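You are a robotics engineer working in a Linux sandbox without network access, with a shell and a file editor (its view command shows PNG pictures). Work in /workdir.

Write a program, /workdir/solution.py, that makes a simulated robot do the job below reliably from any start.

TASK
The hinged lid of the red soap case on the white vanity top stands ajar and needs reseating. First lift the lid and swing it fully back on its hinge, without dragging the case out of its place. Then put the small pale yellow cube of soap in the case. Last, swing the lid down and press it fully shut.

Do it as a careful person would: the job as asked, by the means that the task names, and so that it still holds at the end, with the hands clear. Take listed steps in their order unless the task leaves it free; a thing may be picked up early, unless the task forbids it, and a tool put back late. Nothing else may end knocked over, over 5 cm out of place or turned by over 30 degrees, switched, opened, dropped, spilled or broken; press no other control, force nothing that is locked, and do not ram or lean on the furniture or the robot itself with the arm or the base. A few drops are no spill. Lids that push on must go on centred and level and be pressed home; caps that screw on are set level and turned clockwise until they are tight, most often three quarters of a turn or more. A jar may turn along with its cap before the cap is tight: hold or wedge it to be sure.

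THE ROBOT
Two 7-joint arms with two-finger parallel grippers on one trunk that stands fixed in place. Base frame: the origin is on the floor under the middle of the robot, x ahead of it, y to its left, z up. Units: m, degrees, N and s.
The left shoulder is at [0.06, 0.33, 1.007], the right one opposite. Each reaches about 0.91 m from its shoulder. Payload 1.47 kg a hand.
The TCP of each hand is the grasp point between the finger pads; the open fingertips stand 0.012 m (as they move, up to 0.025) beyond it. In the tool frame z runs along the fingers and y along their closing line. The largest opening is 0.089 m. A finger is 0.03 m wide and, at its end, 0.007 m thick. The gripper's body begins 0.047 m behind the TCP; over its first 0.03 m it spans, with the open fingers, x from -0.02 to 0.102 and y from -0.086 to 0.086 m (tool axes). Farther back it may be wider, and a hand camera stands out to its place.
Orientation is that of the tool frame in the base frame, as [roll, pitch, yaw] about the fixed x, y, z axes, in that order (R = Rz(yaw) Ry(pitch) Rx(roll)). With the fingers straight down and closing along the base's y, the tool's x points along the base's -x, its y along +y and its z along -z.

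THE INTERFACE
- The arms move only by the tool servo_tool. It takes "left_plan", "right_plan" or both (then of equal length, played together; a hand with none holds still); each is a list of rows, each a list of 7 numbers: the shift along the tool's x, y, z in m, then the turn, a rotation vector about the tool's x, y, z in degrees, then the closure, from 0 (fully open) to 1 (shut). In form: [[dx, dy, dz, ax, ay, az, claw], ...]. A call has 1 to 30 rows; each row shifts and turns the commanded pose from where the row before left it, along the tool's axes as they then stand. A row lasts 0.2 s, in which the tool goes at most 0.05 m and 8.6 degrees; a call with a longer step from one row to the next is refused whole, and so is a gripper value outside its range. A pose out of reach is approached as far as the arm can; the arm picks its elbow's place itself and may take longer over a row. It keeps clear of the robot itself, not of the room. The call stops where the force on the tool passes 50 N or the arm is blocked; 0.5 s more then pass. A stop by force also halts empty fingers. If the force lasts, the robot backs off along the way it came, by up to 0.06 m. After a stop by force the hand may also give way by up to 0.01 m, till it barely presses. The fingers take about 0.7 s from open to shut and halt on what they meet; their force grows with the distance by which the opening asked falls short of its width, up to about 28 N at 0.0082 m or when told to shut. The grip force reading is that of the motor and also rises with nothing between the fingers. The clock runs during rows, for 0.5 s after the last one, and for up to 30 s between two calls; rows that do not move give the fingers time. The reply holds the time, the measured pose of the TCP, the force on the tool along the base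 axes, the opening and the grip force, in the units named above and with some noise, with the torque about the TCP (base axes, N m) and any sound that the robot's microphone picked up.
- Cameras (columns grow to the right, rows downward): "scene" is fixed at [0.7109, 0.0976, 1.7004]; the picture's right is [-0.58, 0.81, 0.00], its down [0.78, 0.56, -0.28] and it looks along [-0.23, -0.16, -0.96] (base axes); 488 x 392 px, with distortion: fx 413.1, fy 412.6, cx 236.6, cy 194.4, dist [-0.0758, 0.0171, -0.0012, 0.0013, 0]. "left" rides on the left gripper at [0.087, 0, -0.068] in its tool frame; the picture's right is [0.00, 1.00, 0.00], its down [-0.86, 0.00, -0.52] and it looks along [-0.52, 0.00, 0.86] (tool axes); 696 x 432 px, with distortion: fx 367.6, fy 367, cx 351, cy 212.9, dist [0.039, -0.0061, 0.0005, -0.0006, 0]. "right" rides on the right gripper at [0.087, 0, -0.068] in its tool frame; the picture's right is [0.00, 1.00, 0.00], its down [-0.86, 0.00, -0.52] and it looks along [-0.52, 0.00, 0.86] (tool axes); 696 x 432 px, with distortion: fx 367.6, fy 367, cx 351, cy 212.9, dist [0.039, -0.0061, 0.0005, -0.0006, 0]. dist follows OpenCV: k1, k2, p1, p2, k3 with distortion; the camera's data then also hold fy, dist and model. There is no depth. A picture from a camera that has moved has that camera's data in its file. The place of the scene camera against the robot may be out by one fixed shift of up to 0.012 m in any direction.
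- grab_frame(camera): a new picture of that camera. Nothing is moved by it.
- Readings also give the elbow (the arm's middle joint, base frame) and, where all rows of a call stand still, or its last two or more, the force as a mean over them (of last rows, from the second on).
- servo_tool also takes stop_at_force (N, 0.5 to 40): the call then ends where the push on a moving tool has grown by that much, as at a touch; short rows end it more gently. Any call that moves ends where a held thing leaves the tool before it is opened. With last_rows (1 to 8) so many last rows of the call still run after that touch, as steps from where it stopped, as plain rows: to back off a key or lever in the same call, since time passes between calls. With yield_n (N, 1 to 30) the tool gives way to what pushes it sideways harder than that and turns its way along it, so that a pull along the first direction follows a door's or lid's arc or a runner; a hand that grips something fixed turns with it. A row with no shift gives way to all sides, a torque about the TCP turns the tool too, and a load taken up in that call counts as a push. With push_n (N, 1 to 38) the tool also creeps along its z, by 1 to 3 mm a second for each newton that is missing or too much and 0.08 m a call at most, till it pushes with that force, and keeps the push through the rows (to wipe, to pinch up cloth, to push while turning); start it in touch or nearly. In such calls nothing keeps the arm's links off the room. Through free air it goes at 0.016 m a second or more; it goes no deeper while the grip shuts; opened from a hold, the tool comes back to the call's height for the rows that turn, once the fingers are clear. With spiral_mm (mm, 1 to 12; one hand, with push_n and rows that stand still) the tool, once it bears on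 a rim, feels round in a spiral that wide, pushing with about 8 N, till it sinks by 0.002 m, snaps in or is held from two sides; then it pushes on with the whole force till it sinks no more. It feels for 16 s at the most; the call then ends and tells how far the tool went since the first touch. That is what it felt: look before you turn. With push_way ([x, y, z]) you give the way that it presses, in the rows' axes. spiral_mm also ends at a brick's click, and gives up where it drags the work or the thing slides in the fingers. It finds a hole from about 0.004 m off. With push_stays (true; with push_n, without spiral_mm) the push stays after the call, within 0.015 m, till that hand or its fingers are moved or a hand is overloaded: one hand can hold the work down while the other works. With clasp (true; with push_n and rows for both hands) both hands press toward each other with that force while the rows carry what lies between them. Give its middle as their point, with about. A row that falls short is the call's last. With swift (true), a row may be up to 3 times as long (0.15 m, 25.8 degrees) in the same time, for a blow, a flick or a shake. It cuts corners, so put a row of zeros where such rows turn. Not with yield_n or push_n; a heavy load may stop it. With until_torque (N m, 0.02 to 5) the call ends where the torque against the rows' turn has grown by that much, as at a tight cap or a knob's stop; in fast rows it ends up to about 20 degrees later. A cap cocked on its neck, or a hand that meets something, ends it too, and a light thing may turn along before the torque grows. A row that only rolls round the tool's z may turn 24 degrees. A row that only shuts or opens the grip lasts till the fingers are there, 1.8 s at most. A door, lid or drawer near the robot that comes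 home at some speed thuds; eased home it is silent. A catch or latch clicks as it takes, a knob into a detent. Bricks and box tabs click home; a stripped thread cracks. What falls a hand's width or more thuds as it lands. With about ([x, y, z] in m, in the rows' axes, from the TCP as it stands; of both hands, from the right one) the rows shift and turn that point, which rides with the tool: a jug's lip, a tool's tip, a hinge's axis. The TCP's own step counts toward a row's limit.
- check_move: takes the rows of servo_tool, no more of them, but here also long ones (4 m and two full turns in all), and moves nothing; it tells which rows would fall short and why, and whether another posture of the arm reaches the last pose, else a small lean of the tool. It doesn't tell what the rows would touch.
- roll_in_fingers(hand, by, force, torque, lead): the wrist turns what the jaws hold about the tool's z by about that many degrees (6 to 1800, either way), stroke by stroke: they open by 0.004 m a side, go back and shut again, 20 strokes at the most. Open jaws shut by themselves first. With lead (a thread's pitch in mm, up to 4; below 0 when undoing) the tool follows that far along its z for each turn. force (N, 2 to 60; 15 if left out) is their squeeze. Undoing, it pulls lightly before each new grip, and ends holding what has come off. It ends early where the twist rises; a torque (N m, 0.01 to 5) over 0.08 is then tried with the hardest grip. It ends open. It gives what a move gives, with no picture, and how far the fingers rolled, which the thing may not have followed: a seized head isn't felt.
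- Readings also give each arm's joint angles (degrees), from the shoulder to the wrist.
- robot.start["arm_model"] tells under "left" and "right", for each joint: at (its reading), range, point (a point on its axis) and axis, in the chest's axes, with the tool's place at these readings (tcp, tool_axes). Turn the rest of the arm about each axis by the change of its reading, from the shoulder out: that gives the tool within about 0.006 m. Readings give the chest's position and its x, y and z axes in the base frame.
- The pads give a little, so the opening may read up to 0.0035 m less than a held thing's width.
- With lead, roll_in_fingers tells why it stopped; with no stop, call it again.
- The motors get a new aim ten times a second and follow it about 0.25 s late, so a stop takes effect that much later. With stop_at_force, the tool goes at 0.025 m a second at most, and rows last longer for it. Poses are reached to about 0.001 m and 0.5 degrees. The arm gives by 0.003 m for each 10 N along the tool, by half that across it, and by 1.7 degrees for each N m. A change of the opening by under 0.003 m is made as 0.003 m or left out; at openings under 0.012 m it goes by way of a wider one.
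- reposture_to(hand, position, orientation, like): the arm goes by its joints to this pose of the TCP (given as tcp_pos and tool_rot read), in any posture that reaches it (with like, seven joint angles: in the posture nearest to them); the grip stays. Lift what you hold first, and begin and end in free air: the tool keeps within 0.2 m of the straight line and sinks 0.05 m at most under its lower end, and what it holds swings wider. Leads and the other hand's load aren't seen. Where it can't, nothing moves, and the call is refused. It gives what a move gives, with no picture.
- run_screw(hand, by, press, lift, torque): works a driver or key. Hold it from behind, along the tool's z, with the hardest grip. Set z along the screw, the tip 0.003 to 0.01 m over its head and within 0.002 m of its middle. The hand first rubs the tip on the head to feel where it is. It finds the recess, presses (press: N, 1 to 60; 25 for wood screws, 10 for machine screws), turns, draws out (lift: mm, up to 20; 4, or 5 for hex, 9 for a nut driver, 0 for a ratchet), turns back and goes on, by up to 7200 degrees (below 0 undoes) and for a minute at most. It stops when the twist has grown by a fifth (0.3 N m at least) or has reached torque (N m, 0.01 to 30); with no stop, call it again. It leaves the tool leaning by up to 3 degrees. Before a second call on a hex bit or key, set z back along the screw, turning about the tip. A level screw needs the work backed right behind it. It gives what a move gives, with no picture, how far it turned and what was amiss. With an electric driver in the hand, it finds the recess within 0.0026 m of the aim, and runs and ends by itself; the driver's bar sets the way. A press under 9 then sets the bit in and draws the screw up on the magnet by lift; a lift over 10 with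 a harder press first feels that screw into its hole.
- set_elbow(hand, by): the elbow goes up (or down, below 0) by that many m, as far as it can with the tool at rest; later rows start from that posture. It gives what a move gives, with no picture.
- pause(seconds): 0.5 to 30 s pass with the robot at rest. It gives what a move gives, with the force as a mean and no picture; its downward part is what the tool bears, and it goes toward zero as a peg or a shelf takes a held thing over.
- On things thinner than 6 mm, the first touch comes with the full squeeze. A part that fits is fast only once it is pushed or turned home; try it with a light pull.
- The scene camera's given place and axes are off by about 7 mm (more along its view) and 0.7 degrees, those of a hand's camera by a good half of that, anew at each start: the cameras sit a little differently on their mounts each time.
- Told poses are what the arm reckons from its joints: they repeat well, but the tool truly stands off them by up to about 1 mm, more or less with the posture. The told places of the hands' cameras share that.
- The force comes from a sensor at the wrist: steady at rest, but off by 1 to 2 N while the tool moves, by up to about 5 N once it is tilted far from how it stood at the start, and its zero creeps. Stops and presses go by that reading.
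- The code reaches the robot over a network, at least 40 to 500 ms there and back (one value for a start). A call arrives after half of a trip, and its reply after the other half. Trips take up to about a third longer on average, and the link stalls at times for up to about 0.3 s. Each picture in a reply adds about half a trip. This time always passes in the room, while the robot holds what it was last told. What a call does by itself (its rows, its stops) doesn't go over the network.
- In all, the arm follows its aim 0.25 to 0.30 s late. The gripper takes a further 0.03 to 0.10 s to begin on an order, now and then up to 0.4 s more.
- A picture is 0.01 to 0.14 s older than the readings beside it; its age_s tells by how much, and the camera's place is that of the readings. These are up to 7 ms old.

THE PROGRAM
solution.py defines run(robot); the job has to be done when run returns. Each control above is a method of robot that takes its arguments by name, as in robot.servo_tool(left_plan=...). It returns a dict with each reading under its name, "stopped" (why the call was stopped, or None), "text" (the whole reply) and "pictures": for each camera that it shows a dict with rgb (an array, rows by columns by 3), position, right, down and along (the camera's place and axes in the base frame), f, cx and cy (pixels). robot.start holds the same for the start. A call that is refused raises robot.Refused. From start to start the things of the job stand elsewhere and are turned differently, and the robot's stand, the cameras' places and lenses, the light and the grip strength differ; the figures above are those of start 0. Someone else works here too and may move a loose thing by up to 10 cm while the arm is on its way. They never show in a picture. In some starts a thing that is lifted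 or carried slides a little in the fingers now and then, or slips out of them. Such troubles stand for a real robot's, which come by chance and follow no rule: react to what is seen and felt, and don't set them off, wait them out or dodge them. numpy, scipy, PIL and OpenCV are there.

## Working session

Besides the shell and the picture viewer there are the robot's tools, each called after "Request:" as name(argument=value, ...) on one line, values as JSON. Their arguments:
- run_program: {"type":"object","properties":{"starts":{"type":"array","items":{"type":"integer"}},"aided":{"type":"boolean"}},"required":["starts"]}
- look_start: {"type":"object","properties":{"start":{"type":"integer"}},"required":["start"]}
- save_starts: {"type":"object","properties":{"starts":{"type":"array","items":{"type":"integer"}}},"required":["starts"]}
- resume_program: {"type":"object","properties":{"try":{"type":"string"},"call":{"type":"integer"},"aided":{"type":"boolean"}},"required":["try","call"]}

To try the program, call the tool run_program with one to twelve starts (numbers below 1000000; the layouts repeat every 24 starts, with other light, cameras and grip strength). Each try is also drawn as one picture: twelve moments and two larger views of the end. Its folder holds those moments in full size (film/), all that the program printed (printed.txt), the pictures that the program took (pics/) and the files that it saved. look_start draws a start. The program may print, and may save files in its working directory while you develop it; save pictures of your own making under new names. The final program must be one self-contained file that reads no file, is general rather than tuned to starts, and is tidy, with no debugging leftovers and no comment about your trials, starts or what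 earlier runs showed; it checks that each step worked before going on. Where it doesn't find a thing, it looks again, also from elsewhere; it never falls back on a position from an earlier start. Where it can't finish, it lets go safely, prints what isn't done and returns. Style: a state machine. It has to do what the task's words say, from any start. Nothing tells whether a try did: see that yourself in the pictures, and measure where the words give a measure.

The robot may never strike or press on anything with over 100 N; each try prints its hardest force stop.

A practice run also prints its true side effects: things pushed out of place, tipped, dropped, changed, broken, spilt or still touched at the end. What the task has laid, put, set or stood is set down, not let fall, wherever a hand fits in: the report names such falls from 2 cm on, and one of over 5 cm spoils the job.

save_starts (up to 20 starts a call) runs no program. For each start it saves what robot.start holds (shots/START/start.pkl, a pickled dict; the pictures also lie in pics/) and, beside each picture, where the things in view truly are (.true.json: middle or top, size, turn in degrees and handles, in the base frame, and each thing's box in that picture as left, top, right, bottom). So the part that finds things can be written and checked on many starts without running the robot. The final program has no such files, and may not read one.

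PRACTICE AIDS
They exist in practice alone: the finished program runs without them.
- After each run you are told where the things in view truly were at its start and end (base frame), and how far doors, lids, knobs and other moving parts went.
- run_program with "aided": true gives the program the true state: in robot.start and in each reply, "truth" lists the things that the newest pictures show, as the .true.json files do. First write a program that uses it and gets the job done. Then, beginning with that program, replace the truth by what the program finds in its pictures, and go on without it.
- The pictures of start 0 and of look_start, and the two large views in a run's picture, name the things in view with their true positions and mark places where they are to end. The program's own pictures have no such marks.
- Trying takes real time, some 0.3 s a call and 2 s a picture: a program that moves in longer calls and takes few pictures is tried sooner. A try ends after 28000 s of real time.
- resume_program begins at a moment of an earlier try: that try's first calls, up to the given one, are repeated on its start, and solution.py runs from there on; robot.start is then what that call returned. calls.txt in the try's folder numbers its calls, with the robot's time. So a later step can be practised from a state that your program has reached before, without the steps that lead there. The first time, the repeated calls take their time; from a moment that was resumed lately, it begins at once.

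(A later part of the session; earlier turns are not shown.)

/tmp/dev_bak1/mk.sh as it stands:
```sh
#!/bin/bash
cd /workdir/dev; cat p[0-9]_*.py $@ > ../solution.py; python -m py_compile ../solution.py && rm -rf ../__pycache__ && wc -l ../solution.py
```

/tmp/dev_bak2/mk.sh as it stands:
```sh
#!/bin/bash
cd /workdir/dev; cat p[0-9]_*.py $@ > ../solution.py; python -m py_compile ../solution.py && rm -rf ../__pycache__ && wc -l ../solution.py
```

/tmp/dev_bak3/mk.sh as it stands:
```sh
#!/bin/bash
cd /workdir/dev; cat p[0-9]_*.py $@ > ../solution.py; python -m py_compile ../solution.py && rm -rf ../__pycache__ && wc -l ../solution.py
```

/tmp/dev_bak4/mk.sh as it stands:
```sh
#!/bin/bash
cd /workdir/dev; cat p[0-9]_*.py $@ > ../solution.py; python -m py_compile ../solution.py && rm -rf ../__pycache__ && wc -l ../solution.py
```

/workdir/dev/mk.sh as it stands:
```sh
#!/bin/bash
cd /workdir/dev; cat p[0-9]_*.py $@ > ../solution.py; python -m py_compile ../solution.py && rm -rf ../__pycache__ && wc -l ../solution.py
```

```bash
cd /workdir; ls runs/044_start316; ls runs/044_start316/pics | grep scene | grep png; cat dev/p6_task.py
```

```text
calls.txt
film
film.png
pics
printed.txt
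solution.py
000_scene.png
013_scene.png
056_scene.png
069_scene.png
105_scene.png
116_scene.png
142_scene.png
180_scene.png
191_scene.png
224_scene.png
234_scene.png
264_scene.png
300_scene.png
310_scene.png
342_scene.png
352_scene.png
374_scene.png
399_scene.png
409_scene.png
420_scene.png
451_scene.png
459_scene.png
484_scene.png


# ------------------------------------------------------------------ moving

class Body:
    """The robot's controls, in terms of poses and views."""

    def __init__(self, robot):
        self.robot = robot
        self.arms = [Arm(side, robot.start) for side in SIDES]
        self.mounts = {camera: np.zeros(6) for camera in MOUNT_PLAY}

    def look(self, camera):
        return View(camera, self.robot.grab_frame(camera=camera)["pictures"][camera], self.mounts[camera])

    def glance(self):
        """A view from each camera, as it stands."""
        return [self.look(camera) for camera in self.mounts]

    def servo(self, arm, rows, **options):
        reply = self.robot.servo_tool(**{arm.side + "_plan": [row for row, _ in rows]}, **options)
        for each in self.arms:
            each.read(reply)
        arm.aim = rows[-1][1]
        return reply

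    def feel(self, arm, poses, step, guard=None):
        """Go through the poses, at most till the push grows by `guard`. Tells why it ended early, if it did."""
        rows, options = arm.rows(poses, step), {"stop_at_force": guard} if guard else {}
        for first in range(0, len(rows), 30):
            stopped = self.servo(arm, rows[first:first + 30], **options)["stopped"]
            if stopped or np.linalg.norm(arm.place - arm.aim[0]) > 0.015:
                arm.resync()
                return stopped or "it fell short"
        return None

    def move(self, arm, poses, step):
        """Go through poses in free air."""
        stopped = self.feel(arm, poses, step)
        if stopped:
            raise Setback(f"the {arm.side} hand did not get through: {stopped}")

    def arrive(self, arm, poses, step):
        """Go through poses in free air, come to rest at the last, and note what the force reads there."""
        self.move(arm, poses + poses[-1:] * 2, step)
        arm.resync()
        arm.idle_force = arm.force

    def ease_off(self, arm, pose):
        """Go to a pose in free air from a touch, which may have bent the arm."""
        for _ in range(4):
            self.feel(arm, [pose] * 3, GENTLE)
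            arm.resync()
            if np.linalg.norm(arm.place - pose[0]) < 0.002:
                break

    def set_grip(self, arm, opening):
        arm.grip = opening
        self.servo(arm, arm.rows([arm.aim] * 3, GENTLE))

    def push(self, arm, direction, force, **options):
        """Push in a direction with a force. Tells whether something clicked."""
        way, reading = (direction @ arm.aim[1]).tolist(), float(np.clip(force - arm.idle_force @ direction, 1, 38))
        for _ in range(2):
            reply = self.servo(arm, arm.rows([arm.aim] * 12, GENTLE), push_n=reading, push_way=way, **options)
            arm.resync()
            clicked = "click" in reply["text"]
            if clicked or -arm.force @ direction > reading - 0.3 * force:
                return clicked
        raise Setback(f"the {arm.side} hand finds nothing to press on")

    def reaches(self, arm, poses):
        """Whether the robot's own check lets the arm go through the poses."""
        some = [poses[k] for k in np.unique(np.rint(np.linspace(0, len(poses) - 1, 30)).astype(int))]
        rows = [row for row, _ in arm.rows(some, np.inf, np.inf)]
        return "fall short" not in self.robot.check_move(**{arm.side + "_plan": rows})["text"]

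    def unwind(self, arm):
        """Go to the arm's resting pose by its joints, with all of them far from their limits."""
        place, frame = arm.rest()
        angles = Rotation.from_matrix(frame).as_euler("xyz", degrees=True)
        try:
            arm.read(self.robot.reposture_to(hand=arm.side, position=place.tolist(), orientation=angles.tolist(),
                                             like=EASY_POSTURE))
        except self.robot.Refused:
            if np.linalg.norm(arm.place - place) > 0.03:
                raise
        arm.resync()


# ------------------------------------------------------------------ the job

class State(Enum):
    STAND_BACK = "standing back"
    SURVEY = "finding the case"
    TAKE_STOCK = "checking the case"
    OPEN_LID = "swinging the lid back"
    FIND_SOAP = "finding the soap"
    PICK_SOAP = "taking the soap"
    SET_ASIDE = "setting the soap down out of the lid's way"
    PUT_SOAP = "putting the soap in the case"
    LOWER_LID = "swinging the lid down"
    PRESS_LID = "pressing the lid shut"
    DONE = "done"
    GIVE_UP = "giving up"


class Job:
    """The state machine. Each state's handler returns the next state, or meets a setback.

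    The usual way is STAND_BACK, SURVEY, OPEN_LID, FIND_SOAP, PICK_SOAP, PUT_SOAP, LOWER_LID, PRESS_LID and DONE, with
    TAKE_STOCK after each step that changes the case. A setback leads to STAND_BACK, and too many lead to GIVE_UP.
    """

    def __init__(self, robot):
        self.body = Body(robot)
        self.arms = self.body.arms
        self.troubles = (Setback, robot.Refused, ValueError, cv2.error)
        self.top = self.arms[0].shoulder[2] - 0.15  # a height to keep above, till that of the vanity is measured
        self.clutter = Clutter(self.top)
        self.case = self.cube = self.pick = None
        self.views = []  # what the latest round of looking gave
        self.outlines = []  # those of the survey, while the case has not been touched since
        self.trails = {}  # for each hand that is at work, the poses by which it came in
        self.failed = []  # actions that met a setback
        self.opened = self.soap_in_the_way = self.soap_inside = self.clicked = False
        self.visits, self.setbacks = Counter(), Counter()

    def run(self):
        looking = {State.STAND_BACK: self.stand_back, State.SURVEY: self.survey, State.TAKE_STOCK: self.take_stock}
        working = {State.OPEN_LID: self.open_lid, State.FIND_SOAP: self.find_soap, State.PICK_SOAP: self.pick_soap,
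                   State.SET_ASIDE: self.set_aside, State.PUT_SOAP: self.put_soap, State.LOWER_LID: self.lower_lid,
                   State.PRESS_LID: self.press_lid}
        ending = {State.DONE: self.done, State.GIVE_UP: self.give_up}
        handlers, state = looking | working, State.STAND_BACK
        while state not in ending:
            self.visits[state] += 1
            try:
                state = handlers[state]()
            except self.troubles as trouble:
                print(f"Setback in {state.value}: {trouble}")
                self.setbacks[state] += 1
                state = State.STAND_BACK if self.setbacks[state] < MOST_SETBACKS else State.GIVE_UP
            if state in working and self.visits[state] >= MOST_VISITS:
                state = State.GIVE_UP
        ending[state]()

    # The states

    def stand_back(self):
        """Take the hands out, set down what they hold and bring them to rest."""
        self.back_out()
        for arm in self.arms:
            if arm.loaded and self.setbacks[State.STAND_BACK]:
                self.let_down(arm)
            elif arm.loaded:
                self.set_aside()
            self.retire(arm)
        return State.SURVEY

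    def survey(self):
        """Find the case afresh, from several sides, and map what stands round it."""
        self.case, self.clutter = None, Clutter(self.top)
        self.views = self.body.glance()
        if self.setbacks[State.SURVEY] or not case_sightings(self.views):
            self.views += self.sweep()
        seen = case_sightings(self.views)
        if not seen:
            raise Setback("the case is not to be seen")
        middle = crossing(seen[0])
        self.clutter = Clutter(middle[2] - CASE_HEIGHT)
        self.views += self.tour(self.arms, middle, SURVEY_VIEWS)
        found = locate_case(self.views)
        if not found:
            raise Setback("nothing red has the shape of the case")
        self.adopt(found)
        self.outlines = outlines_on(self.case, self.views)
        self.clutter = Clutter(self.top)
        self.map_clutter(self.views, [self.case])
        self.soap_in_the_way = any(self.lid_would_hinder(cube) for cube in locate_cubes(self.views, self.top)[:1])
        return self.next_step()

    def take_stock(self):
        """Look at the case from two sides, to see what the last step has done."""
        self.views = self.tour(self.arms, self.case.middle, CHECK_VIEWS) + self.body.glance()
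        self.outlines = []
        found = fit(self.case, outlines_on(self.case, self.views), CASE_DRIFT)
        if found.explained < 0.65 or found.thing.shift_from(self.case) > 0.012:
            raise Setback("the case or its lid is not where it should be")
        self.case = found.thing
        return self.next_step()

    def open_lid(self):
        self.swing_lid(LID_STOP)
        return State.TAKE_STOCK

    def find_soap(self):
        """Look closely at what could be the cube, from ever more sides; search all the top if nothing has shown."""
        if self.setbacks[State.FIND_SOAP] or not locate_cubes(self.views, self.top, 0.0):
            self.views += self.sweep()
        for guess in locate_cubes(self.views, self.top, 0.0)[:3]:
            views, nearer_first = [], ranked((np.linalg.norm(guess.middle - arm.shoulder), arm) for arm in self.arms)
            for stations, arm in product((SOAP_VIEWS, SURVEY_VIEWS), nearer_first):
                views += self.tour([arm], guess.middle, stations)
                cubes = locate_cubes(views + [self.body.look("scene")], self.top)
                if cubes:
                    self.cube = cubes[0]
                    self.map_clutter(views + self.views[:2], [self.case, self.cube])
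                    return State.PICK_SOAP
        raise Setback("nothing pale yellow has the shape of the cube")

    def pick_soap(self):
        """Go in on the cube, looking twice whether it is still there; grip it and lift it."""
        pick, _ = self.choose(self.planner.pick_and_put(self.cube, self.soap_in_the_way))
        self.pick, arm = pick, pick.arm
        self.hover(pick)
        for places in (pick.places[2:4], pick.places[4:]):
            if not shows_cube(self.body.look(arm.side), self.cube, self.case):
                self.failed.append(pick)
                raise Setback("the cube does not show where it was")
            self.follow(pick, places)
        self.body.set_grip(arm, HOLD_OPENING)
        if not arm.loaded:
            self.body.set_grip(arm, pick.opening)
            raise Setback("the fingers closed on nothing")
        del self.trails[arm]
        self.body.move(arm, pick.poses(pick.places[:1:-1] + LIFT * UP), GENTLE)
        return State.SET_ASIDE if self.soap_in_the_way else State.PUT_SOAP

    def set_aside(self):
        put = self.choose_one(self.planner.puts_aside(self.pick, self.cube))
        self.travel(put.arm, (put.places[0], put.frame))
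        self.set_down(put)
        return State.SURVEY

    def put_soap(self):
        put = self.choose_one(self.planner.puts_inside(self.pick, self.cube))
        self.travel(put.arm, (put.places[0], put.frame))
        self.set_down(self.confirm_case(put))
        return State.TAKE_STOCK

    def lower_lid(self):
        self.clicked = False
        self.swing_lid(LID_LOWERED)
        return State.TAKE_STOCK

    def press_lid(self):
        """Ease the lid down onto its catch, and press harder by steps till that clicks."""
        press = self.choose_one(self.planner.presses())
        self.hover(press)
        press, arm = self.confirm_case(press), press.arm
        self.follow(press, press.places[2:], guard=10.0)
        self.case = self.case.with_lid(0.0)
        self.trails[arm] = press.poses([press.places[-1] + 0.05 * UP])
        self.clicked |= any(self.body.push(arm, -UP, force) for force in PRESS_FORCES)
        self.trails[arm].append((arm.place + 0.02 * UP, arm.frame))
        self.back_out()
        return State.TAKE_STOCK

    def done(self):
        print("Done: the lid was swung back, the soap is in the case and the lid is shut.")

    def give_up(self):
        """Let go and clear the hands as far as that can be done, and tell what is left."""
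        for _ in range(2):
            try:
                self.stand_back()
                break
            except self.troubles as trouble:
                print(f"Setback in clearing the hands: {trouble}")
                self.setbacks[State.STAND_BACK] += 1
        steps = ((State.OPEN_LID, self.opened), (State.PUT_SOAP, self.soap_inside), (State.PRESS_LID, False))
        print("Not done: " + ", ".join(state.value for state, finished in steps if not finished) + ".")

    # Deciding

    @property
    def planner(self):
        return Planner(self.arms, self.case, self.clutter)

    def next_step(self):
        """The state that follows from what the latest views show."""
        lid = self.case.lid
        self.opened |= lid >= LID_OPEN
        if lid > 100:
            self.soap_inside = shows_soap_inside(self.views, self.case)
        if not self.soap_inside and not self.soap_in_the_way:
            return State.FIND_SOAP if lid >= LID_OPEN else State.OPEN_LID
        if lid > LID_LOWERED + 10:
            return State.LOWER_LID
        if not self.soap_inside:
            return State.FIND_SOAP
        return State.DONE if lid < (LID_CLICKED if self.clicked else LID_SHUT) else State.PRESS_LID

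    def lid_would_hinder(self, cube):
        """Whether the cube is so hard to take with the lid swung back that it had better be moved first."""
        clutter, costs = copy(self.clutter), []
        clutter.settle([self.case, cube])
        for lid, aside in ((LID_STOP, False), (min(self.case.lid, LID_LOWERED), True)):
            pairs = Planner(self.arms, self.case.with_lid(lid), clutter).pick_and_put(cube, aside)
            costs.append(min([cost for cost, _ in pairs], default=np.inf))
        return costs[0] > costs[1] + (4.0 if self.opened else 1.2)

    def choose(self, options):
        """Of costs and their actions, the cheapest that the arms can do. Being like a failed action adds to a cost."""
        options = ranked((cost + sum(a.is_like(b) for a, b in product(actions, self.failed)), actions)
                         for cost, actions in options)
        refused = []
        for actions in options:
            if len(refused) < 15 and not any(a.is_like(b) for a, b in product(actions, refused)):
                unfit = next((action for action in actions if not self.can_do(action)), None)
                if unfit is None:
                    return actions
                refused.append(unfit)
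        raise Setback("there is no room for the hands, or they do not reach")

    def choose_one(self, actions):
        return self.choose([(action.cost, [action]) for action in actions])[0]

    @contextmanager
    def blaming(self, action):
        """Note the action as a failed one if what follows meets a setback."""
        try:
            yield
        except Setback:
            self.failed.append(action)
            raise

    def can_do(self, action):
        """Whether the arm gets to where the action begins, and from there through the rest of it."""
        first, *onward = action.poses(action.places)
        route = self.route(action.arm, first)
        return route is not None and self.body.reaches(action.arm, route + onward)

    def route(self, arm, goal):
        """A clear route to a pose that the arm can follow, or None."""
        routes = self.planner.routes(arm, arm.aim, goal)
        return next((poses for poses in routes[:12:3] if self.body.reaches(arm, poses)), None)

    # Looking

    def tour(self, arms, target, stations):
        """Views of the target from each station, a tilt and a roll, as low down as is known to be safe."""
        views = []
        for arm in arms:
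            arm.grip = FULL_OPENING
            for tilt, roll in stations:
                poses = [arm.viewpoint(target, tilt, roll, self.clutter.top + height) for height in (0.14, 0.20, 0.26)]
                roomy = [pose for pose, room in zip(poses, self.planner.clearance(arm, poses)) if room > 0.03]
                route = next(filter(None, (self.route(arm, pose) for pose in roomy or poses[-1:])), None)
                if route:
                    self.body.arrive(arm, route, BRISK)
                    views.append(self.body.look(arm.side))
            self.retire(arm)
        return views

    def sweep(self):
        """Views of all of the work space."""
        ahead = np.mean(WORK_SPACE, 0)[0]
        spots = [(arm, np.array([ahead, side * arm.shoulder[1], self.top])) for arm in self.arms for side in (1.2, 0.3)]
        return [view for arm, spot in spots for view in self.tour([arm], spot, SOAP_VIEWS)]

    def map_clutter(self, views, things):
        for view in views:
            if view.camera in SIDES:
                self.clutter.add(view, things)
        self.clutter.settle(things)

    def adopt(self, found):
        """Take over a fit of the case, with what it has learnt of the cameras' mounts."""
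        for camera, change in found.mount_changes.items():
            self.body.mounts[camera] += change
        self.case, self.top = found.thing, found.thing.foot[2]

    def confirm_case(self, action):
        """Check from where the hands are that the case has stayed put. Returns the action, fitted to what is seen."""
        before, outlines = self.case, outlines_on(self.case, self.body.glance())
        found = fit(before, outlines, CASE_DRIFT)
        shift = found.thing.shift_from(before)
        if found.explained < 0.35 or shift > 0.010:
            self.failed.append(action)
            raise Setback("the case does not show where it was")
        if shift > 0.005 and found.explained > 0.55:
            self.case = found.thing.with_lid(before.lid)
        elif self.outlines:
            self.adopt(fit(before, self.outlines + outlines, CASE_LEEWAY, True))
        self.outlines = []
        return action.moved(before, self.case)

    # Going in and out

    def travel(self, arm, goal):
        poses = self.route(arm, goal)
        if not poses:
            raise Setback(f"there is no clear route for the {arm.side} hand")
        self.body.arrive(arm, poses, BRISK / 2 if arm.loaded else BRISK)

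    def hover(self, action):
        """Bring the hand to where it looks at the work, before it goes in."""
        arm, (first, second) = action.arm, action.poses(action.places[:2])
        arm.grip = action.opening
        with self.blaming(action):
            self.travel(arm, first)
            self.trails[arm] = [first]
            self.body.arrive(arm, [second], GENTLE)
        self.trails[arm].append(second)

    def follow(self, action, places, guard=5.0):
        """Go on through places of an action, and note them as the way back."""
        arm, poses = action.arm, action.poses(places)
        stopped = self.body.feel(arm, poses, GENTLE, guard)
        reached = np.linalg.norm(places - arm.place, axis=1).argmin() if stopped else len(poses)
        self.trails[arm] += poses[:reached]
        if stopped:
            self.failed.append(action)
            raise Setback(f"the {arm.side} hand did not get through: {stopped}")

    def back_out(self):
        """Take the hands out by the ways that they came in, the last one first."""
        while self.trails:
            arm, trail = self.trails.popitem()
            self.body.ease_off(arm, trail[-1])
            self.body.arrive(arm, trail[::-1], GENTLE)
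            if not arm.loaded:
                self.retire(arm)

    def retire(self, arm):
        """Bring an arm to rest: by a clear route or else upward, and the last of the way by its joints."""
        place, frame = arm.aim
        upward = [(arm.within_reach(np.r_[place[:2], arm.rest()[0][2]], frame), frame)]
        self.body.feel(arm, self.route(arm, arm.rest()) or upward, BRISK)
        self.body.unwind(arm)

    # Handling

    def pin_down(self, hold):
        """Press on the rim of the case and keep pressing. Returns the hold as it was made."""
        self.hover(hold)
        hold, arm = self.confirm_case(hold), hold.arm
        self.follow(hold, hold.places[2:4])
        with self.blaming(hold):
            self.body.push(arm, unit(hold.places[4] - hold.places[3]), HOLD_FORCE, push_stays=True)
            self.trails[arm].append((arm.place + LANDING * UP, arm.frame))
            if np.linalg.norm(arm.place - hold.places[4]) > 0.012:
                raise Setback("the holding hand is not on the rim")
        return hold

    def swing_lid(self, goal):
        """One hand pins the case down; the other's way is settled once that is there, and it pushes the lid round."""
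        hold, _ = self.choose(self.planner.hold_and_swing(np.linspace(self.case.lid, goal, 11)))
        hold = self.pin_down(hold)
        with self.blaming(hold):
            pairs = self.planner.with_swings([hold], np.linspace(self.case.lid, goal, 11))
            (swing,) = self.choose([(cost, [swing]) for cost, (_, swing) in pairs])
        self.hover(swing)
        swing = self.confirm_case(swing)
        inward, along, outward = swing.places[2:4], swing.places[4:-4], swing.places[-4:]
        self.follow(swing, inward)
        self.follow(swing, along[:-1], guard=12.0)
        if goal == LID_STOP:
            self.feel_for_stop(swing, along[-1])
        else:
            self.follow(swing, along[-1:], guard=12.0)
        self.case = self.case.with_lid(goal)
        self.trails[swing.arm] = swing.poses(outward[::-1])
        self.back_out()

    def feel_for_stop(self, swing, end):
        """Push the lid on till it meets its stop, and a little harder if that comes before the place it should."""
        onward = self.case.lid_axes(LID_STOP)[:, 2]
        for guard, places in ((5.0, [end, end + 0.010 * onward]), (8.0, [end + 0.010 * onward])):
            self.body.feel(swing.arm, swing.poses(places), CREEP, guard)
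            if (swing.arm.place - end) @ onward > 0:
                break

    def set_down(self, put):
        """Lower the cube till it is borne, let go of it and back out."""
        arm = put.arm
        self.trails[arm] = put.poses(put.places[:1])
        self.follow(put, put.places[1:2], guard=4.0)
        self.body.feel(arm, put.poses(put.places[2:3]), GENTLE, 4.0)
        self.body.feel(arm, put.poses(put.places[3:] - 0.010 * UP), CREEP, 3.0)
        self.body.set_grip(arm, RELEASE_OPENING)
        self.back_out()

    def let_down(self, arm):
        """Where no place is to be found for the cube: lower it onto what is under it, and let go once it is borne."""
        place, frame = arm.aim
        self.trails[arm] = [(place, frame)]
        if self.body.feel(arm, [(np.r_[place[:2], self.top], frame)], 2 * CREEP, 3.0):
            self.body.set_grip(arm, RELEASE_OPENING)
        self.back_out()


def run(robot):
    Job(robot).run()
```

```bash
cd /workdir; python - <<'E'
import cv2, numpy as np
ims=[]
for n in ["116","142","191","224","264","342","399","484"]:
    im=cv2.imread(f"runs/044_start316/pics/{n}_scene.png")
    im=cv2.resize(im[90:300,40:290],None,fx=1.5,fy=1.5,interpolation=cv2.INTER_CUBIC)
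    cv2.putText(im,n,(4,20),0,0.7,(0,255,0),2)
    ims.append(im)
cv2.imwrite("view/s316.png",np.vstack([np.hstack(ims[:4]),np.hstack(ims[4:])]))
E
```

```text
(no output)
```

View /workdir/view/s316.png

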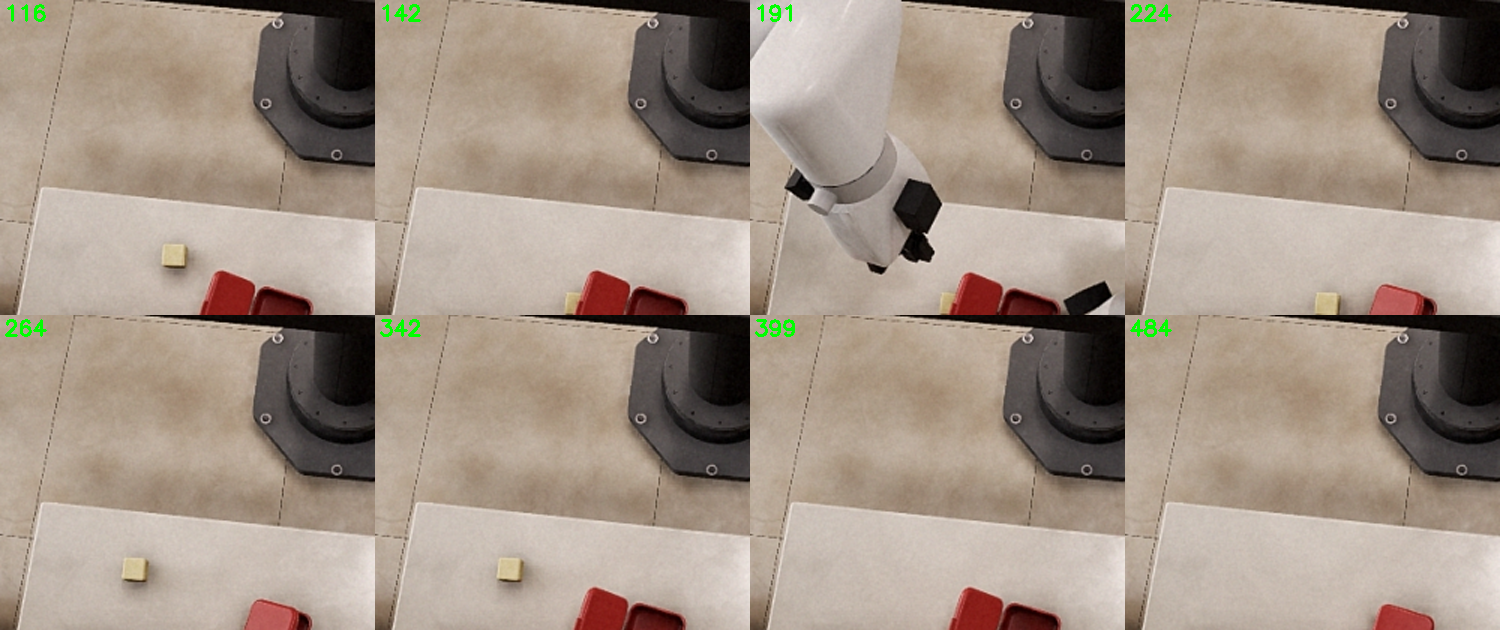

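```bash
cd /workdir; cp solution.py /tmp/before.py; dev/mk.sh >/dev/null 2>&1; cmp solution.py /tmp/before.py && echo same; cmp solution.py runs/044_start316/solution.py && echo "same as run 044"
```

```text
same
same as run 044
```

Request:
run_program(starts=[156,157,158,159,160,161,162,163,164,166,167,168])

```text
start 156: the program ran to its end; ended at 577 s after 278 calls; force stops 0; side effects: none; picture: runs/045_start156/film.png
truly, at the start (base frame, m): soap case lid middle [0.542, 0.154, 0.875], turned to 29.8 degrees (shut 0.0, open 130.0); soap cube middle [0.786, -0.006, 0.832], turned 47.0 degrees; soap case middle [0.543, 0.147, 0.836], turned 12.0 degrees; bottle pump middle [0.612, 0.64, 1.028], slid to -0.0 (shut 0.0, open 0.012); lotion bottle middle [0.619, 0.64, 0.911], turned -90.0 degrees; tissue wad middle [0.557, 0.523, 0.834], turned -89.0 degrees; comb middle [0.549, 0.87, 0.822], turned -87.0 degrees; brush head middle [0.678, 0.47, 1.032], turned to -0.0 degrees (shut 0.0, open 360.0)
truly, at the end (base frame, m): soap case lid middle [0.542, 0.148, 0.858], turned to -0.0 degrees (shut 0.0, open 130.0); soap case middle [0.542, 0.148, 0.836], turned 14.0 degrees; brush head middle [0.678, 0.47, 1.032], turned to -0.0 degrees (shut 0.0, open 360.0); bottle pump middle [0.612, 0.64, 1.028], slid to -0.0 (shut 0.0, open 0.012); drinking glass middle [0.569, 0.29, 0.868], turned -90.0 degrees; toothbrush button middle [0.674, 0.47, 0.91], slid to -0.0 (shut 0.0, open 0.003)
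truly, parts that move: soap case lid turns from 0 (shut) to 130 (open) degrees: 29.8 at the start, -0 to 130 on the way, -0 at the end; bottle pump slides from 0 (shut) to 12 (open) mm: -0 at the start, -0 to -0 on the way, -0 at the end; brush head turns from 0 (shut) to 360 (open) degrees: -0 at the start, -0 to -0 on the way, -0 at the end; toothbrush button slides from 0 (shut) to 3 (open) mm: -0 at the start, -0 to -0 on the way, -0 at the end; roller heater switch turns from -9 (shut) to 9 (open) degrees: -9 at the start, -9 to -9 on the way, -9 at the end; vaporiser switch turns from -9 (shut) to 9 (open) degrees: -9 at the start, -9 to -9 on the way, -9 at the end; charger contact lid turns from 0 (shut) to 100 (open) degrees: 100 at the start, 100 to 100 on the way, 100 at the end; vanity top right drawer slides from 0 (shut) to 362 (open) mm: 0 at the start, 0 to 0 on the way, 0 at the end
Setback in taking the soap: the cube does not show where it was
Done: the lid was swung back, the soap is in the case and the lid is shut.

start 157: the program ran to its end; ended at 452 s after 220 calls; force stops 0; side effects: none; picture: runs/045_start157/film.png
truly, at the start (base frame, m): soap case lid middle [0.626, 0.089, 0.875], turned to 29.8 degrees (shut 0.0, open 130.0); soap cube middle [0.777, 0.071, 0.832], turned -9.0 degrees; soap case middle [0.633, 0.087, 0.836], turned 72.0 degrees; drinking glass middle [0.569, 0.34, 0.868], turned -90.0 degrees
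truly, at the end (base frame, m): soap case lid middle [0.63, 0.087, 0.858], turned to -0.0 degrees (shut 0.0, open 130.0); soap case middle [0.63, 0.087, 0.836], turned 73.0 degrees; brush head middle [0.678, 0.52, 1.032], turned to -0.0 degrees (shut 0.0, open 360.0); drinking glass middle [0.569, 0.34, 0.868], turned -90.0 degrees; bottle pump middle [0.613, 0.69, 1.028], slid to -0.0 (shut 0.0, open 0.012); toothbrush button middle [0.674, 0.52, 0.91], slid to -0.0 (shut 0.0, open 0.003)
truly, parts that move: soap case lid turns from 0 (shut) to 130 (open) degrees: 29.8 at the start, -0 to 130 on the way, -0 at the end; brush head turns from 0 (shut) to 360 (open) degrees: -0 at the start, -0 to -0 on the way, -0 at the end; bottle pump slides from 0 (shut) to 12 (open) mm: -0 at the start, -0 to -0 on the way, -0 at the end; toothbrush button slides from 0 (shut) to 3 (open) mm: -0 at the start, -0 to -0 on the way, -0 at the end; roller heater switch turns from -9 (shut) to 9 (open) degrees: -9 at the start, -9 to -9 on the way, -9 at the end; vaporiser switch turns from -9 (shut) to 9 (open) degrees: -9 at the start, -9 to -9 on the way, -9 at the end; charger contact lid turns from 0 (shut) to 100 (open) degrees: 100 at the start, 100 to 100 on the way, 100 at the end; hair dryer switch turns from -9 (shut) to 9 (open) degrees: -9 at the start, -9 to -9 on the way, -9 at the end
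Done: the lid was swung back, the soap is in the case and the lid is shut.

start 158: the program ran to its end; ended at 388 s after 221 calls; force stops 0; side effects: none; picture: runs/045_start158/film.png
truly, at the start (base frame, m): soap case lid middle [0.704, -0.047, 0.875], turned to 29.8 degrees (shut 0.0, open 130.0); soap cube middle [0.775, 0.086, 0.832], turned 2.0 degrees; soap case middle [0.706, -0.04, 0.836], turned 166.0 degrees; drinking glass middle [0.569, 0.34, 0.868], turned -90.0 degrees; hair roller middle [0.689, 0.3, 0.851], turned -90.0 degrees
truly, at the end (base frame, m): soap case lid middle [0.706, -0.041, 0.858], turned to -0.0 degrees (shut 0.0, open 130.0); soap case middle [0.706, -0.042, 0.836], turned 166.0 degrees; brush head middle [0.678, 0.52, 1.032], turned to -0.0 degrees (shut 0.0, open 360.0); drinking glass middle [0.569, 0.34, 0.868], turned -90.0 degrees; toothbrush button middle [0.674, 0.52, 0.91], slid to -0.0 (shut 0.0, open 0.003)
truly, parts that move: soap case lid turns from 0 (shut) to 130 (open) degrees: 29.8 at the start, -0 to 130 on the way, -0 at the end; brush head turns from 0 (shut) to 360 (open) degrees: -0 at the start, -0 to -0 on the way, -0 at the end; toothbrush button slides from 0 (shut) to 3 (open) mm: -0 at the start, -0 to -0 on the way, -0 at the end; charger contact lid turns from 0 (shut) to 100 (open) degrees: 100 at the start, 100 to 100 on the way, 100 at the end; vaporiser switch turns from -9 (shut) to 9 (open) degrees: -9 at the start, -9 to -9 on the way, -9 at the end; roller heater switch turns from -9 (shut) to 9 (open) degrees: -9 at the start, -9 to -9 on the way, -9 at the end; hair dryer switch turns from -9 (shut) to 9 (open) degrees: -9 at the start, -9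 to -9 on the way, -9 at the end; vanity top right drawer slides from 0 (shut) to 362 (open) mm: 0 at the start, 0 to 0 on the way, 0 at the end
Done: the lid was swung back, the soap is in the case and the lid is shut.

start 159: the program ran to its end; ended at 432 s after 221 calls; force stops 0; side effects: none; picture: runs/045_start159/film.png
truly, at the start (base frame, m): soap case lid middle [0.733, 0.099, 0.875], turned to 29.8 degrees (shut 0.0, open 130.0); soap cube middle [0.616, 0.184, 0.832], turned 105.0 degrees; soap case middle [0.729, 0.093, 0.836], turned -30.0 degrees; drinking glass middle [0.619, 0.39, 0.868], turned -90.0 degrees
truly, at the end (base frame, m): soap case lid middle [0.732, 0.098, 0.858], turned to -0.0 degrees (shut 0.0, open 130.0); soap case middle [0.732, 0.098, 0.836], turned -30.0 degrees; drinking glass middle [0.619, 0.39, 0.868], turned -90.0 degrees; brush head middle [0.728, 0.57, 1.032], turned to -0.0 degrees (shut 0.0, open 360.0)
truly, parts that move: soap case lid turns from 0 (shut) to 130 (open) degrees: 29.8 at the start, -0 to 130 on the way, -0 at the end; brush head turns from 0 (shut) to 360 (open) degrees: -0 at the start, -0 to -0 on the way, -0 at the end; vaporiser switch turns from -9 (shut) to 9 (open) degrees: -9 at the start, -9 to -9 on the way, -9 at the end; roller heater switch turns from -9 (shut) to 9 (open) degrees: -9 at the start, -9 to -9 on the way, -9 at the end; charger contact lid turns from 0 (shut) to 100 (open) degrees: 100 at the start, 100 to 100 on the way, 100 at the end; toothbrush button slides from 0 (shut) to 3 (open) mm: -0 at the start, -0 to -0 on the way, -0 at the end; hair dryer switch turns from -9 (shut) to 9 (open) degrees: -9 at the start, -9 to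 -9 on the way, -9 at the end; vanity top right drawer slides from 0 (shut) to 362 (open) mm: 0 at the start, 0 to 0 on the way, 0 at the end
Done: the lid was swung back, the soap is in the case and the lid is shut.

start 160: the program ran to its end; ended at 411 s after 221 calls; force stops 0; side effects: none; picture: runs/045_start160/film.png
truly, at the start (base frame, m): soap case lid middle [0.574, 0.138, 0.875], turned to 29.8 degrees (shut 0.0, open 130.0); soap cube middle [0.616, 0.011, 0.832], turned 3.0 degrees; soap case middle [0.576, 0.145, 0.836], turned 161.0 degrees; drinking glass middle [0.569, 0.34, 0.868], turned -90.0 degrees; hair dryer middle [0.749, -0.221, 0.852], turned -90.0 degrees; hair dryer switch middle [0.744, -0.262, 0.872], turned to -9.0 degrees (shut -9.0, open 9.0); mosquito mat middle [0.749, 0.12, 0.822], turned -75.0 degrees
truly, at the end (base frame, m): soap case lid middle [0.578, 0.14, 0.858], turned to -0.0 degrees (shut 0.0, open 130.0); soap case middle [0.578, 0.14, 0.836], turned 162.0 degrees; brush head middle [0.678, 0.52, 1.032], turned to -0.0 degrees (shut 0.0, open 360.0); drinking glass middle [0.569, 0.34, 0.868], turned -90.0 degrees; toothbrush button middle [0.674, 0.52, 0.91], slid to -0.0 (shut 0.0, open 0.003)
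truly, parts that move: soap case lid turns from 0 (shut) to 130 (open) degrees: 29.8 at the start, -0 to 130 on the way, -0 at the end; hair dryer switch turns from -9 (shut) to 9 (open) degrees: -9 at the start, -9 to -9 on the way, -9 at the end; toothbrush button slides from 0 (shut) to 3 (open) mm: -0 at the start, -0 to -0 on the way, -0 at the end; brush head turns from 0 (shut) to 360 (open) degrees: -0 at the start, -0 to -0 on the way, -0 at the end; roller heater switch turns from -9 (shut) to 9 (open) degrees: -9 at the start, -9 to -9 on the way, -9 at the end; vaporiser switch turns from -9 (shut) to 9 (open) degrees: -9 at the start, -9 to -9 on the way, -9 at the end; charger contact lid turns from 0 (shut) to 100 (open) degrees: 100 at the start, 100 to 100 on the way, 100 at the end; vanity top middle drawer slides from 0 (shut) to 362 (open) mm: 0 at the start, 0 to 0 on the way, 0 at the end
Done: the lid was swung back, the soap is in the case and the lid is shut.

start 161: the program ran to its end; ended at 439 s after 222 calls; force stops 0; side effects: none; picture: runs/045_start161/film.png
truly, at the start (base frame, m): soap case lid middle [0.669, 0.02, 0.875], turned to 29.8 degrees (shut 0.0, open 130.0); soap cube middle [0.647, 0.182, 0.832], turned -178.0 degrees; soap case middle [0.67, 0.027, 0.836], turned 173.0 degrees; drinking glass middle [0.569, 0.34, 0.868], turned -90.0 degrees; hair roller middle [0.689, 0.3, 0.851], turned -90.0 degrees
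truly, at the end (base frame, m): soap case lid middle [0.672, 0.024, 0.858], turned to -0.0 degrees (shut 0.0, open 130.0); soap case middle [0.672, 0.023, 0.836], turned 173.0 degrees; brush head middle [0.678, 0.52, 1.032], turned to -0.0 degrees (shut 0.0, open 360.0); drinking glass middle [0.569, 0.34, 0.868], turned -90.0 degrees; toothbrush button middle [0.674, 0.52, 0.91], slid to -0.0 (shut 0.0, open 0.003)
truly, parts that move: soap case lid turns from 0 (shut) to 130 (open) degrees: 29.8 at the start, -0 to 130 on the way, -0 at the end; toothbrush button slides from 0 (shut) to 3 (open) mm: -0 at the start, -0 to -0 on the way, -0 at the end; brush head turns from 0 (shut) to 360 (open) degrees: -0 at the start, -0 to -0 on the way, -0 at the end; vaporiser switch turns from -9 (shut) to 9 (open) degrees: -9 at the start, -9 to -9 on the way, -9 at the end; roller heater switch turns from -9 (shut) to 9 (open) degrees: -9 at the start, -9 to -9 on the way, -9 at the end; charger contact lid turns from 0 (shut) to 100 (open) degrees: 100 at the start, 100 to 100 on the way, 100 at the end; hair dryer switch turns from -9 (shut) to 9 (open) degrees: -9 at the start, -9 to -9 on the way, -9 at the end; vanity top right drawer slides from 0 (shut) to 362 (open) mm: 0 at the start, 0 to 0 on the way, 0 at the end
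Done: the lid was swung back, the soap is in the case and the lid is shut.

start 162: the program ran to its end; ended at 419 s after 221 calls; force stops 0; side effects: none; picture: runs/045_start162/film.png
truly, at the start (base frame, m): soap case lid middle [0.73, -0.011, 0.875], turned to 29.8 degrees (shut 0.0, open 130.0); soap cube middle [0.572, -0.226, 0.832], turned 101.0 degrees; soap case middle [0.729, -0.004, 0.836], turned -171.0 degrees; hair dryer middle [0.749, -0.221, 0.852], turned -90.0 degrees; hair dryer switch middle [0.744, -0.262, 0.872], turned to -9.0 degrees (shut -9.0, open 9.0); drinking glass middle [0.569, 0.34, 0.868], turned -90.0 degrees
truly, at the end (base frame, m): soap case lid middle [0.729, -0.007, 0.858], turned to -0.0 degrees (shut 0.0, open 130.0); soap case middle [0.729, -0.007, 0.836], turned -171.0 degrees; brush head middle [0.678, 0.52, 1.032], turned to -0.0 degrees (shut 0.0, open 360.0); drinking glass middle [0.569, 0.34, 0.868], turned -90.0 degrees; toothbrush button middle [0.674, 0.52, 0.91], slid to -0.0 (shut 0.0, open 0.003)
truly, parts that move: soap case lid turns from 0 (shut) to 130 (open) degrees: 29.8 at the start, -0 to 130 on the way, -0 at the end; hair dryer switch turns from -9 (shut) to 9 (open) degrees: -9 at the start, -9 to -9 on the way, -9 at the end; toothbrush button slides from 0 (shut) to 3 (open) mm: -0 at the start, -0 to -0 on the way, -0 at the end; brush head turns from 0 (shut) to 360 (open) degrees: -0 at the start, -0 to -0 on the way, -0 at the end; charger contact lid turns from 0 (shut) to 100 (open) degrees: 100 at the start, 100 to 100 on the way, 100 at the end; vaporiser switch turns from -9 (shut) to 9 (open) degrees: -9 at the start, -9 to -9 on the way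, -9 at the end; roller heater switch turns from -9 (shut) to 9 (open) degrees: -9 at the start, -9 to -9 on the way, -9 at the end; vanity top right drawer slides from 0 (shut) to 362 (open) mm: 0 at the start, 0 to 0 on the way, 0 at the end
Done: the lid was swung back, the soap is in the case and the lid is shut.

start 163: the program ran to its end; ended at 797 s after 446 calls; force stops 0; side effects: none; picture: runs/045_start163/film.png
truly, at the start (base frame, m): soap case lid middle [0.672, 0.266, 0.875], turned to 29.8 degrees (shut 0.0, open 130.0); soap cube middle [0.526, -0.053, 0.832], turned 86.0 degrees; soap case middle [0.671, 0.273, 0.836], turned -175.0 degrees; drinking glass middle [0.569, 0.39, 0.868], turned -90.0 degrees; brush head middle [0.678, 0.57, 1.032], turned to -0.0 degrees (shut 0.0, open 360.0); toothbrush button middle [0.674, 0.57, 0.91], slid to -0.0 (shut 0.0, open 0.003); tissue wad middle [0.558, 0.623, 0.834], turned -89.0 degrees; hair roller middle [0.689, 0.41, 0.851], turned -90.0 degrees; electric toothbrush middle [0.689, 0.57, 0.93], turned -90.0 degrees; hair roller middle [0.689, 0.35, 0.851], turned -90.0 degrees; hair dryer middle [0.749, -0.171, 0.852], turned -90.0 degrees
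truly, at the end (base frame, m): soap case lid middle [0.677, 0.272, 0.858], turned to -0.0 degrees (shut 0.0, open 130.0); soap case middle [0.677, 0.271, 0.836], turned -175.0 degrees; brush head middle [0.678, 0.57, 1.032], turned to -0.0 degrees (shut 0.0, open 360.0); drinking glass middle [0.569, 0.39, 0.868], turned -90.0 degrees
truly, parts that move: soap case lid turns from 0 (shut) to 130 (open) degrees: 29.8 at the start, -0 to 130 on the way, -0 at the end; brush head turns from 0 (shut) to 360 (open) degrees: -0 at the start, -0 to -0 on the way, -0 at the end; toothbrush button slides from 0 (shut) to 3 (open) mm: -0 at the start, -0 to -0 on the way, -0 at the end; roller heater switch turns from -9 (shut) to 9 (open) degrees: -9 at the start, -9 to -9 on the way, -9 at the end; vaporiser switch turns from -9 (shut) to 9 (open) degrees: -9 at the start, -9 to -9 on the way, -9 at the end; charger contact lid turns from 0 (shut) to 100 (open) degrees: 100 at the start, 100 to 100 on the way, 100 at the end; hair dryer switch turns from -9 (shut) to 9 (open) degrees: -9 at the start, -9 to -9 on the way, -9 at the end; vanity top middle drawer slides from 0 (shut) to 362 (open) mm: 0 at the start, 0 to 0 on the way, 0 at the end
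Setback in swinging the lid back: the right hand did not get through: it fell short
Setback in taking the soap: the cube does not show where it was
Setback in putting the soap in the case: the left hand did not get through: stopped in row 15 (left hand): the held thing left the tool; the commanded pose is now the measured one
Setback in taking the soap: the left hand did not get through: stopped in row 8 (left hand): the held thing left the tool; the commanded pose is now the measured one
Done: the lid was swung back, the soap is in the case and the lid is shut.

start 164: the program ran to its end; ended at 498 s after 284 calls; force stops 0; side effects: none; picture: runs/045_start164/film.png
truly, at the start (base frame, m): soap case lid middle [0.55, 0.085, 0.875], turned to 29.8 degrees (shut 0.0, open 130.0); soap cube middle [0.538, 0.174, 0.832], turned 146.0 degrees; soap case middle [0.546, 0.08, 0.836], turned -38.0 degrees; drinking glass middle [0.569, 0.34, 0.868], turned -90.0 degrees; hair roller middle [0.689, 0.3, 0.851], turned -90.0 degrees; hair roller middle [0.689, 0.36, 0.851], turned -90.0 degrees; toothbrush button middle [0.674, 0.52, 0.91], slid to -0.0 (shut 0.0, open 0.003); tissue wad middle [0.558, 0.573, 0.834], turned -89.0 degrees
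truly, at the end (base frame, m): soap case lid middle [0.548, 0.083, 0.858], turned to -0.0 degrees (shut 0.0, open 130.0); soap case middle [0.548, 0.083, 0.836], turned -39.0 degrees; brush head middle [0.678, 0.52, 1.032], turned to -0.0 degrees (shut 0.0, open 360.0); drinking glass middle [0.569, 0.34, 0.868], turned -90.0 degrees; toothbrush button middle [0.674, 0.52, 0.91], slid to -0.0 (shut 0.0, open 0.003)
truly, parts that move: soap case lid turns from 0 (shut) to 130 (open) degrees: 29.8 at the start, -0 to 130 on the way, -0 at the end; toothbrush button slides from 0 (shut) to 3 (open) mm: -0 at the start, -0 to -0 on the way, -0 at the end; brush head turns from 0 (shut) to 360 (open) degrees: -0 at the start, -0 to -0 on the way, -0 at the end; roller heater switch turns from -9 (shut) to 9 (open) degrees: -9 at the start, -9 to -9 on the way, -9 at the end; vaporiser switch turns from -9 (shut) to 9 (open) degrees: -9 at the start, -9 to -9 on the way, -9 at the end; charger contact lid turns from 0 (shut) to 100 (open) degrees: 100 at the start, 100 to 100 on the way, 100 at the end; hair dryer switch turns from -9 (shut) to 9 (open) degrees: -9 at the start, -9 to -9 on the way, -9 at the end; vanity top middle drawer slides from 0 (shut) to 362 (open) mm: 0 at the start, 0 to 0 on the way, 0 at the end
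Done: the lid was swung back, the soap is in the case and the lid is shut.

start 166: the program ran to its end; ended at 596 s after 278 calls; force stops 0; side effects: none; picture: runs/045_start166/film.png
truly, at the start (base frame, m): soap case lid middle [0.617, -0.058, 0.875], turned to 29.8 degrees (shut 0.0, open 130.0); soap cube middle [0.657, 0.151, 0.832], turned -20.0 degrees; soap case middle [0.623, -0.061, 0.836], turned 66.0 degrees; drinking glass middle [0.569, 0.29, 0.868], turned -90.0 degrees; hair roller middle [0.689, 0.25, 0.851], turned -90.0 degrees; hair roller middle [0.689, 0.31, 0.851], turned -90.0 degrees
truly, at the end (base frame, m): soap case lid middle [0.62, -0.06, 0.858], turned to -0.0 degrees (shut 0.0, open 130.0); soap case middle [0.62, -0.06, 0.836], turned 67.0 degrees; brush head middle [0.678, 0.47, 1.032], turned to -0.0 degrees (shut 0.0, open 360.0); drinking glass middle [0.569, 0.29, 0.868], turned -90.0 degrees; toothbrush button middle [0.674, 0.47, 0.91], slid to -0.0 (shut 0.0, open 0.003)
truly, parts that move: soap case lid turns from 0 (shut) to 130 (open) degrees: 29.8 at the start, -0 to 130 on the way, -0 at the end; toothbrush button slides from 0 (shut) to 3 (open) mm: -0 at the start, -0 to -0 on the way, -0 at the end; brush head turns from 0 (shut) to 360 (open) degrees: -0 at the start, -0 to -0 on the way, -0 at the end; vaporiser switch turns from -9 (shut) to 9 (open) degrees: -9 at the start, -9 to -9 on the way, -9 at the end; charger contact lid turns from 0 (shut) to 100 (open) degrees: 100 at the start, 100 to 100 on the way, 100 at the end; roller heater switch turns from -9 (shut) to 9 (open) degrees: -9 at the start, -9 to -9 on the way, -9 at the end; hair dryer switch turns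 from -9 (shut) to 9 (open) degrees: -9 at the start, -9 to -9 on the way, -9 at the end; vanity top right drawer slides from 0 (shut) to 362 (open) mm: 0 at the start, 0 to 0 on the way, 0 at the end
Setback in taking the soap: the cube does not show where it was
Done: the lid was swung back, the soap is in the case and the lid is shut.

start 167: the program ran to its end; ended at 411 s after 221 calls; force stops 0; side effects: none; picture: runs/045_start167/film.png
truly, at the start (base frame, m): soap case lid middle [0.617, 0.123, 0.875], turned to 29.8 degrees (shut 0.0, open 130.0); soap cube middle [0.55, 0.24, 0.832], turned -130.0 degrees; soap case middle [0.624, 0.122, 0.836], turned 80.0 degrees; drinking glass middle [0.569, 0.39, 0.868], turned -90.0 degrees
truly, at the end (base frame, m): soap case lid middle [0.621, 0.121, 0.858], turned to -0.0 degrees (shut 0.0, open 130.0); soap case middle [0.621, 0.121, 0.836], turned 80.0 degrees; brush head middle [0.678, 0.57, 1.032], turned to -0.0 degrees (shut 0.0, open 360.0); drinking glass middle [0.569, 0.39, 0.868], turned -90.0 degrees
truly, parts that move: soap case lid turns from 0 (shut) to 130 (open) degrees: 29.8 at the start, -0 to 130 on the way, -0 at the end; brush head turns from 0 (shut) to 360 (open) degrees: -0 at the start, -0 to -0 on the way, -0 at the end; roller heater switch turns from -9 (shut) to 9 (open) degrees: -9 at the start, -9 to -9 on the way, -9 at the end; vaporiser switch turns from -9 (shut) to 9 (open) degrees: -9 at the start, -9 to -9 on the way, -9 at the end; charger contact lid turns from 0 (shut) to 100 (open) degrees: 100 at the start, 100 to 100 on the way, 100 at the end; toothbrush button slides from 0 (shut) to 3 (open) mm: -0 at the start,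 -0 to -0 on the way, -0 at the end; hair dryer switch turns from -9 (shut) to 9 (open) degrees: -9 at the start, -9 to -9 on the way, -9 at the end; vanity top right drawer slides from 0 (shut) to 362 (open) mm: 0 at the start, 0 to 0 on the way, 0 at the end
Done: the lid was swung back, the soap is in the case and the lid is shut.

start 168: the program ran to its end; ended at 623 s after 282 calls; force stops 0; side effects: none; picture: runs/045_start168/film.png
truly, at the start (base frame, m): soap case lid middle [0.725, 0.07, 0.875], turned to 29.8 degrees (shut 0.0, open 130.0); soap cube middle [0.619, -0.097, 0.832], turned 85.0 degrees; soap case middle [0.721, 0.064, 0.836], turned -32.0 degrees; drinking glass middle [0.569, 0.39, 0.868], turned -90.0 degrees
truly, at the end (base frame, m): soap case lid middle [0.726, 0.067, 0.858], turned to -0.0 degrees (shut 0.0, open 130.0); soap case middle [0.726, 0.067, 0.836], turned -33.0 degrees; brush head middle [0.678, 0.57, 1.032], turned to -0.0 degrees (shut 0.0, open 360.0); drinking glass middle [0.569, 0.39, 0.868], turned -90.0 degrees
truly, parts that move: soap case lid turns from 0 (shut) to 130 (open) degrees: 29.8 at the start, -0 to 130 on the way, -0 at the end; brush head turns from 0 (shut) to 360 (open) degrees: -0 at the start, -0 to -0 on the way, -0 at the end; charger contact lid turns from 0 (shut) to 100 (open) degrees: 100 at the start, 100 to 100 on the way, 100 at the end; vaporiser switch turns from -9 (shut) to 9 (open) degrees: -9 at the start, -9 to -9 on the way, -9 at the end; roller heater switch turns from -9 (shut) to 9 (open) degrees: -9 at the start, -9 to -9 on the way, -9 at the end; hair dryer switch turns from -9 (shut) to 9 (open) degrees: -9 at the start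, -9 to -9 on the way, -9 at the end; vanity top right drawer slides from 0 (shut) to 362 (open) mm: 0 at the start, 0 to 0 on the way, 0 at the end
Setback in taking the soap: the cube does not show where it was
Done: the lid was swung back, the soap is in the case and the lid is shut.
```

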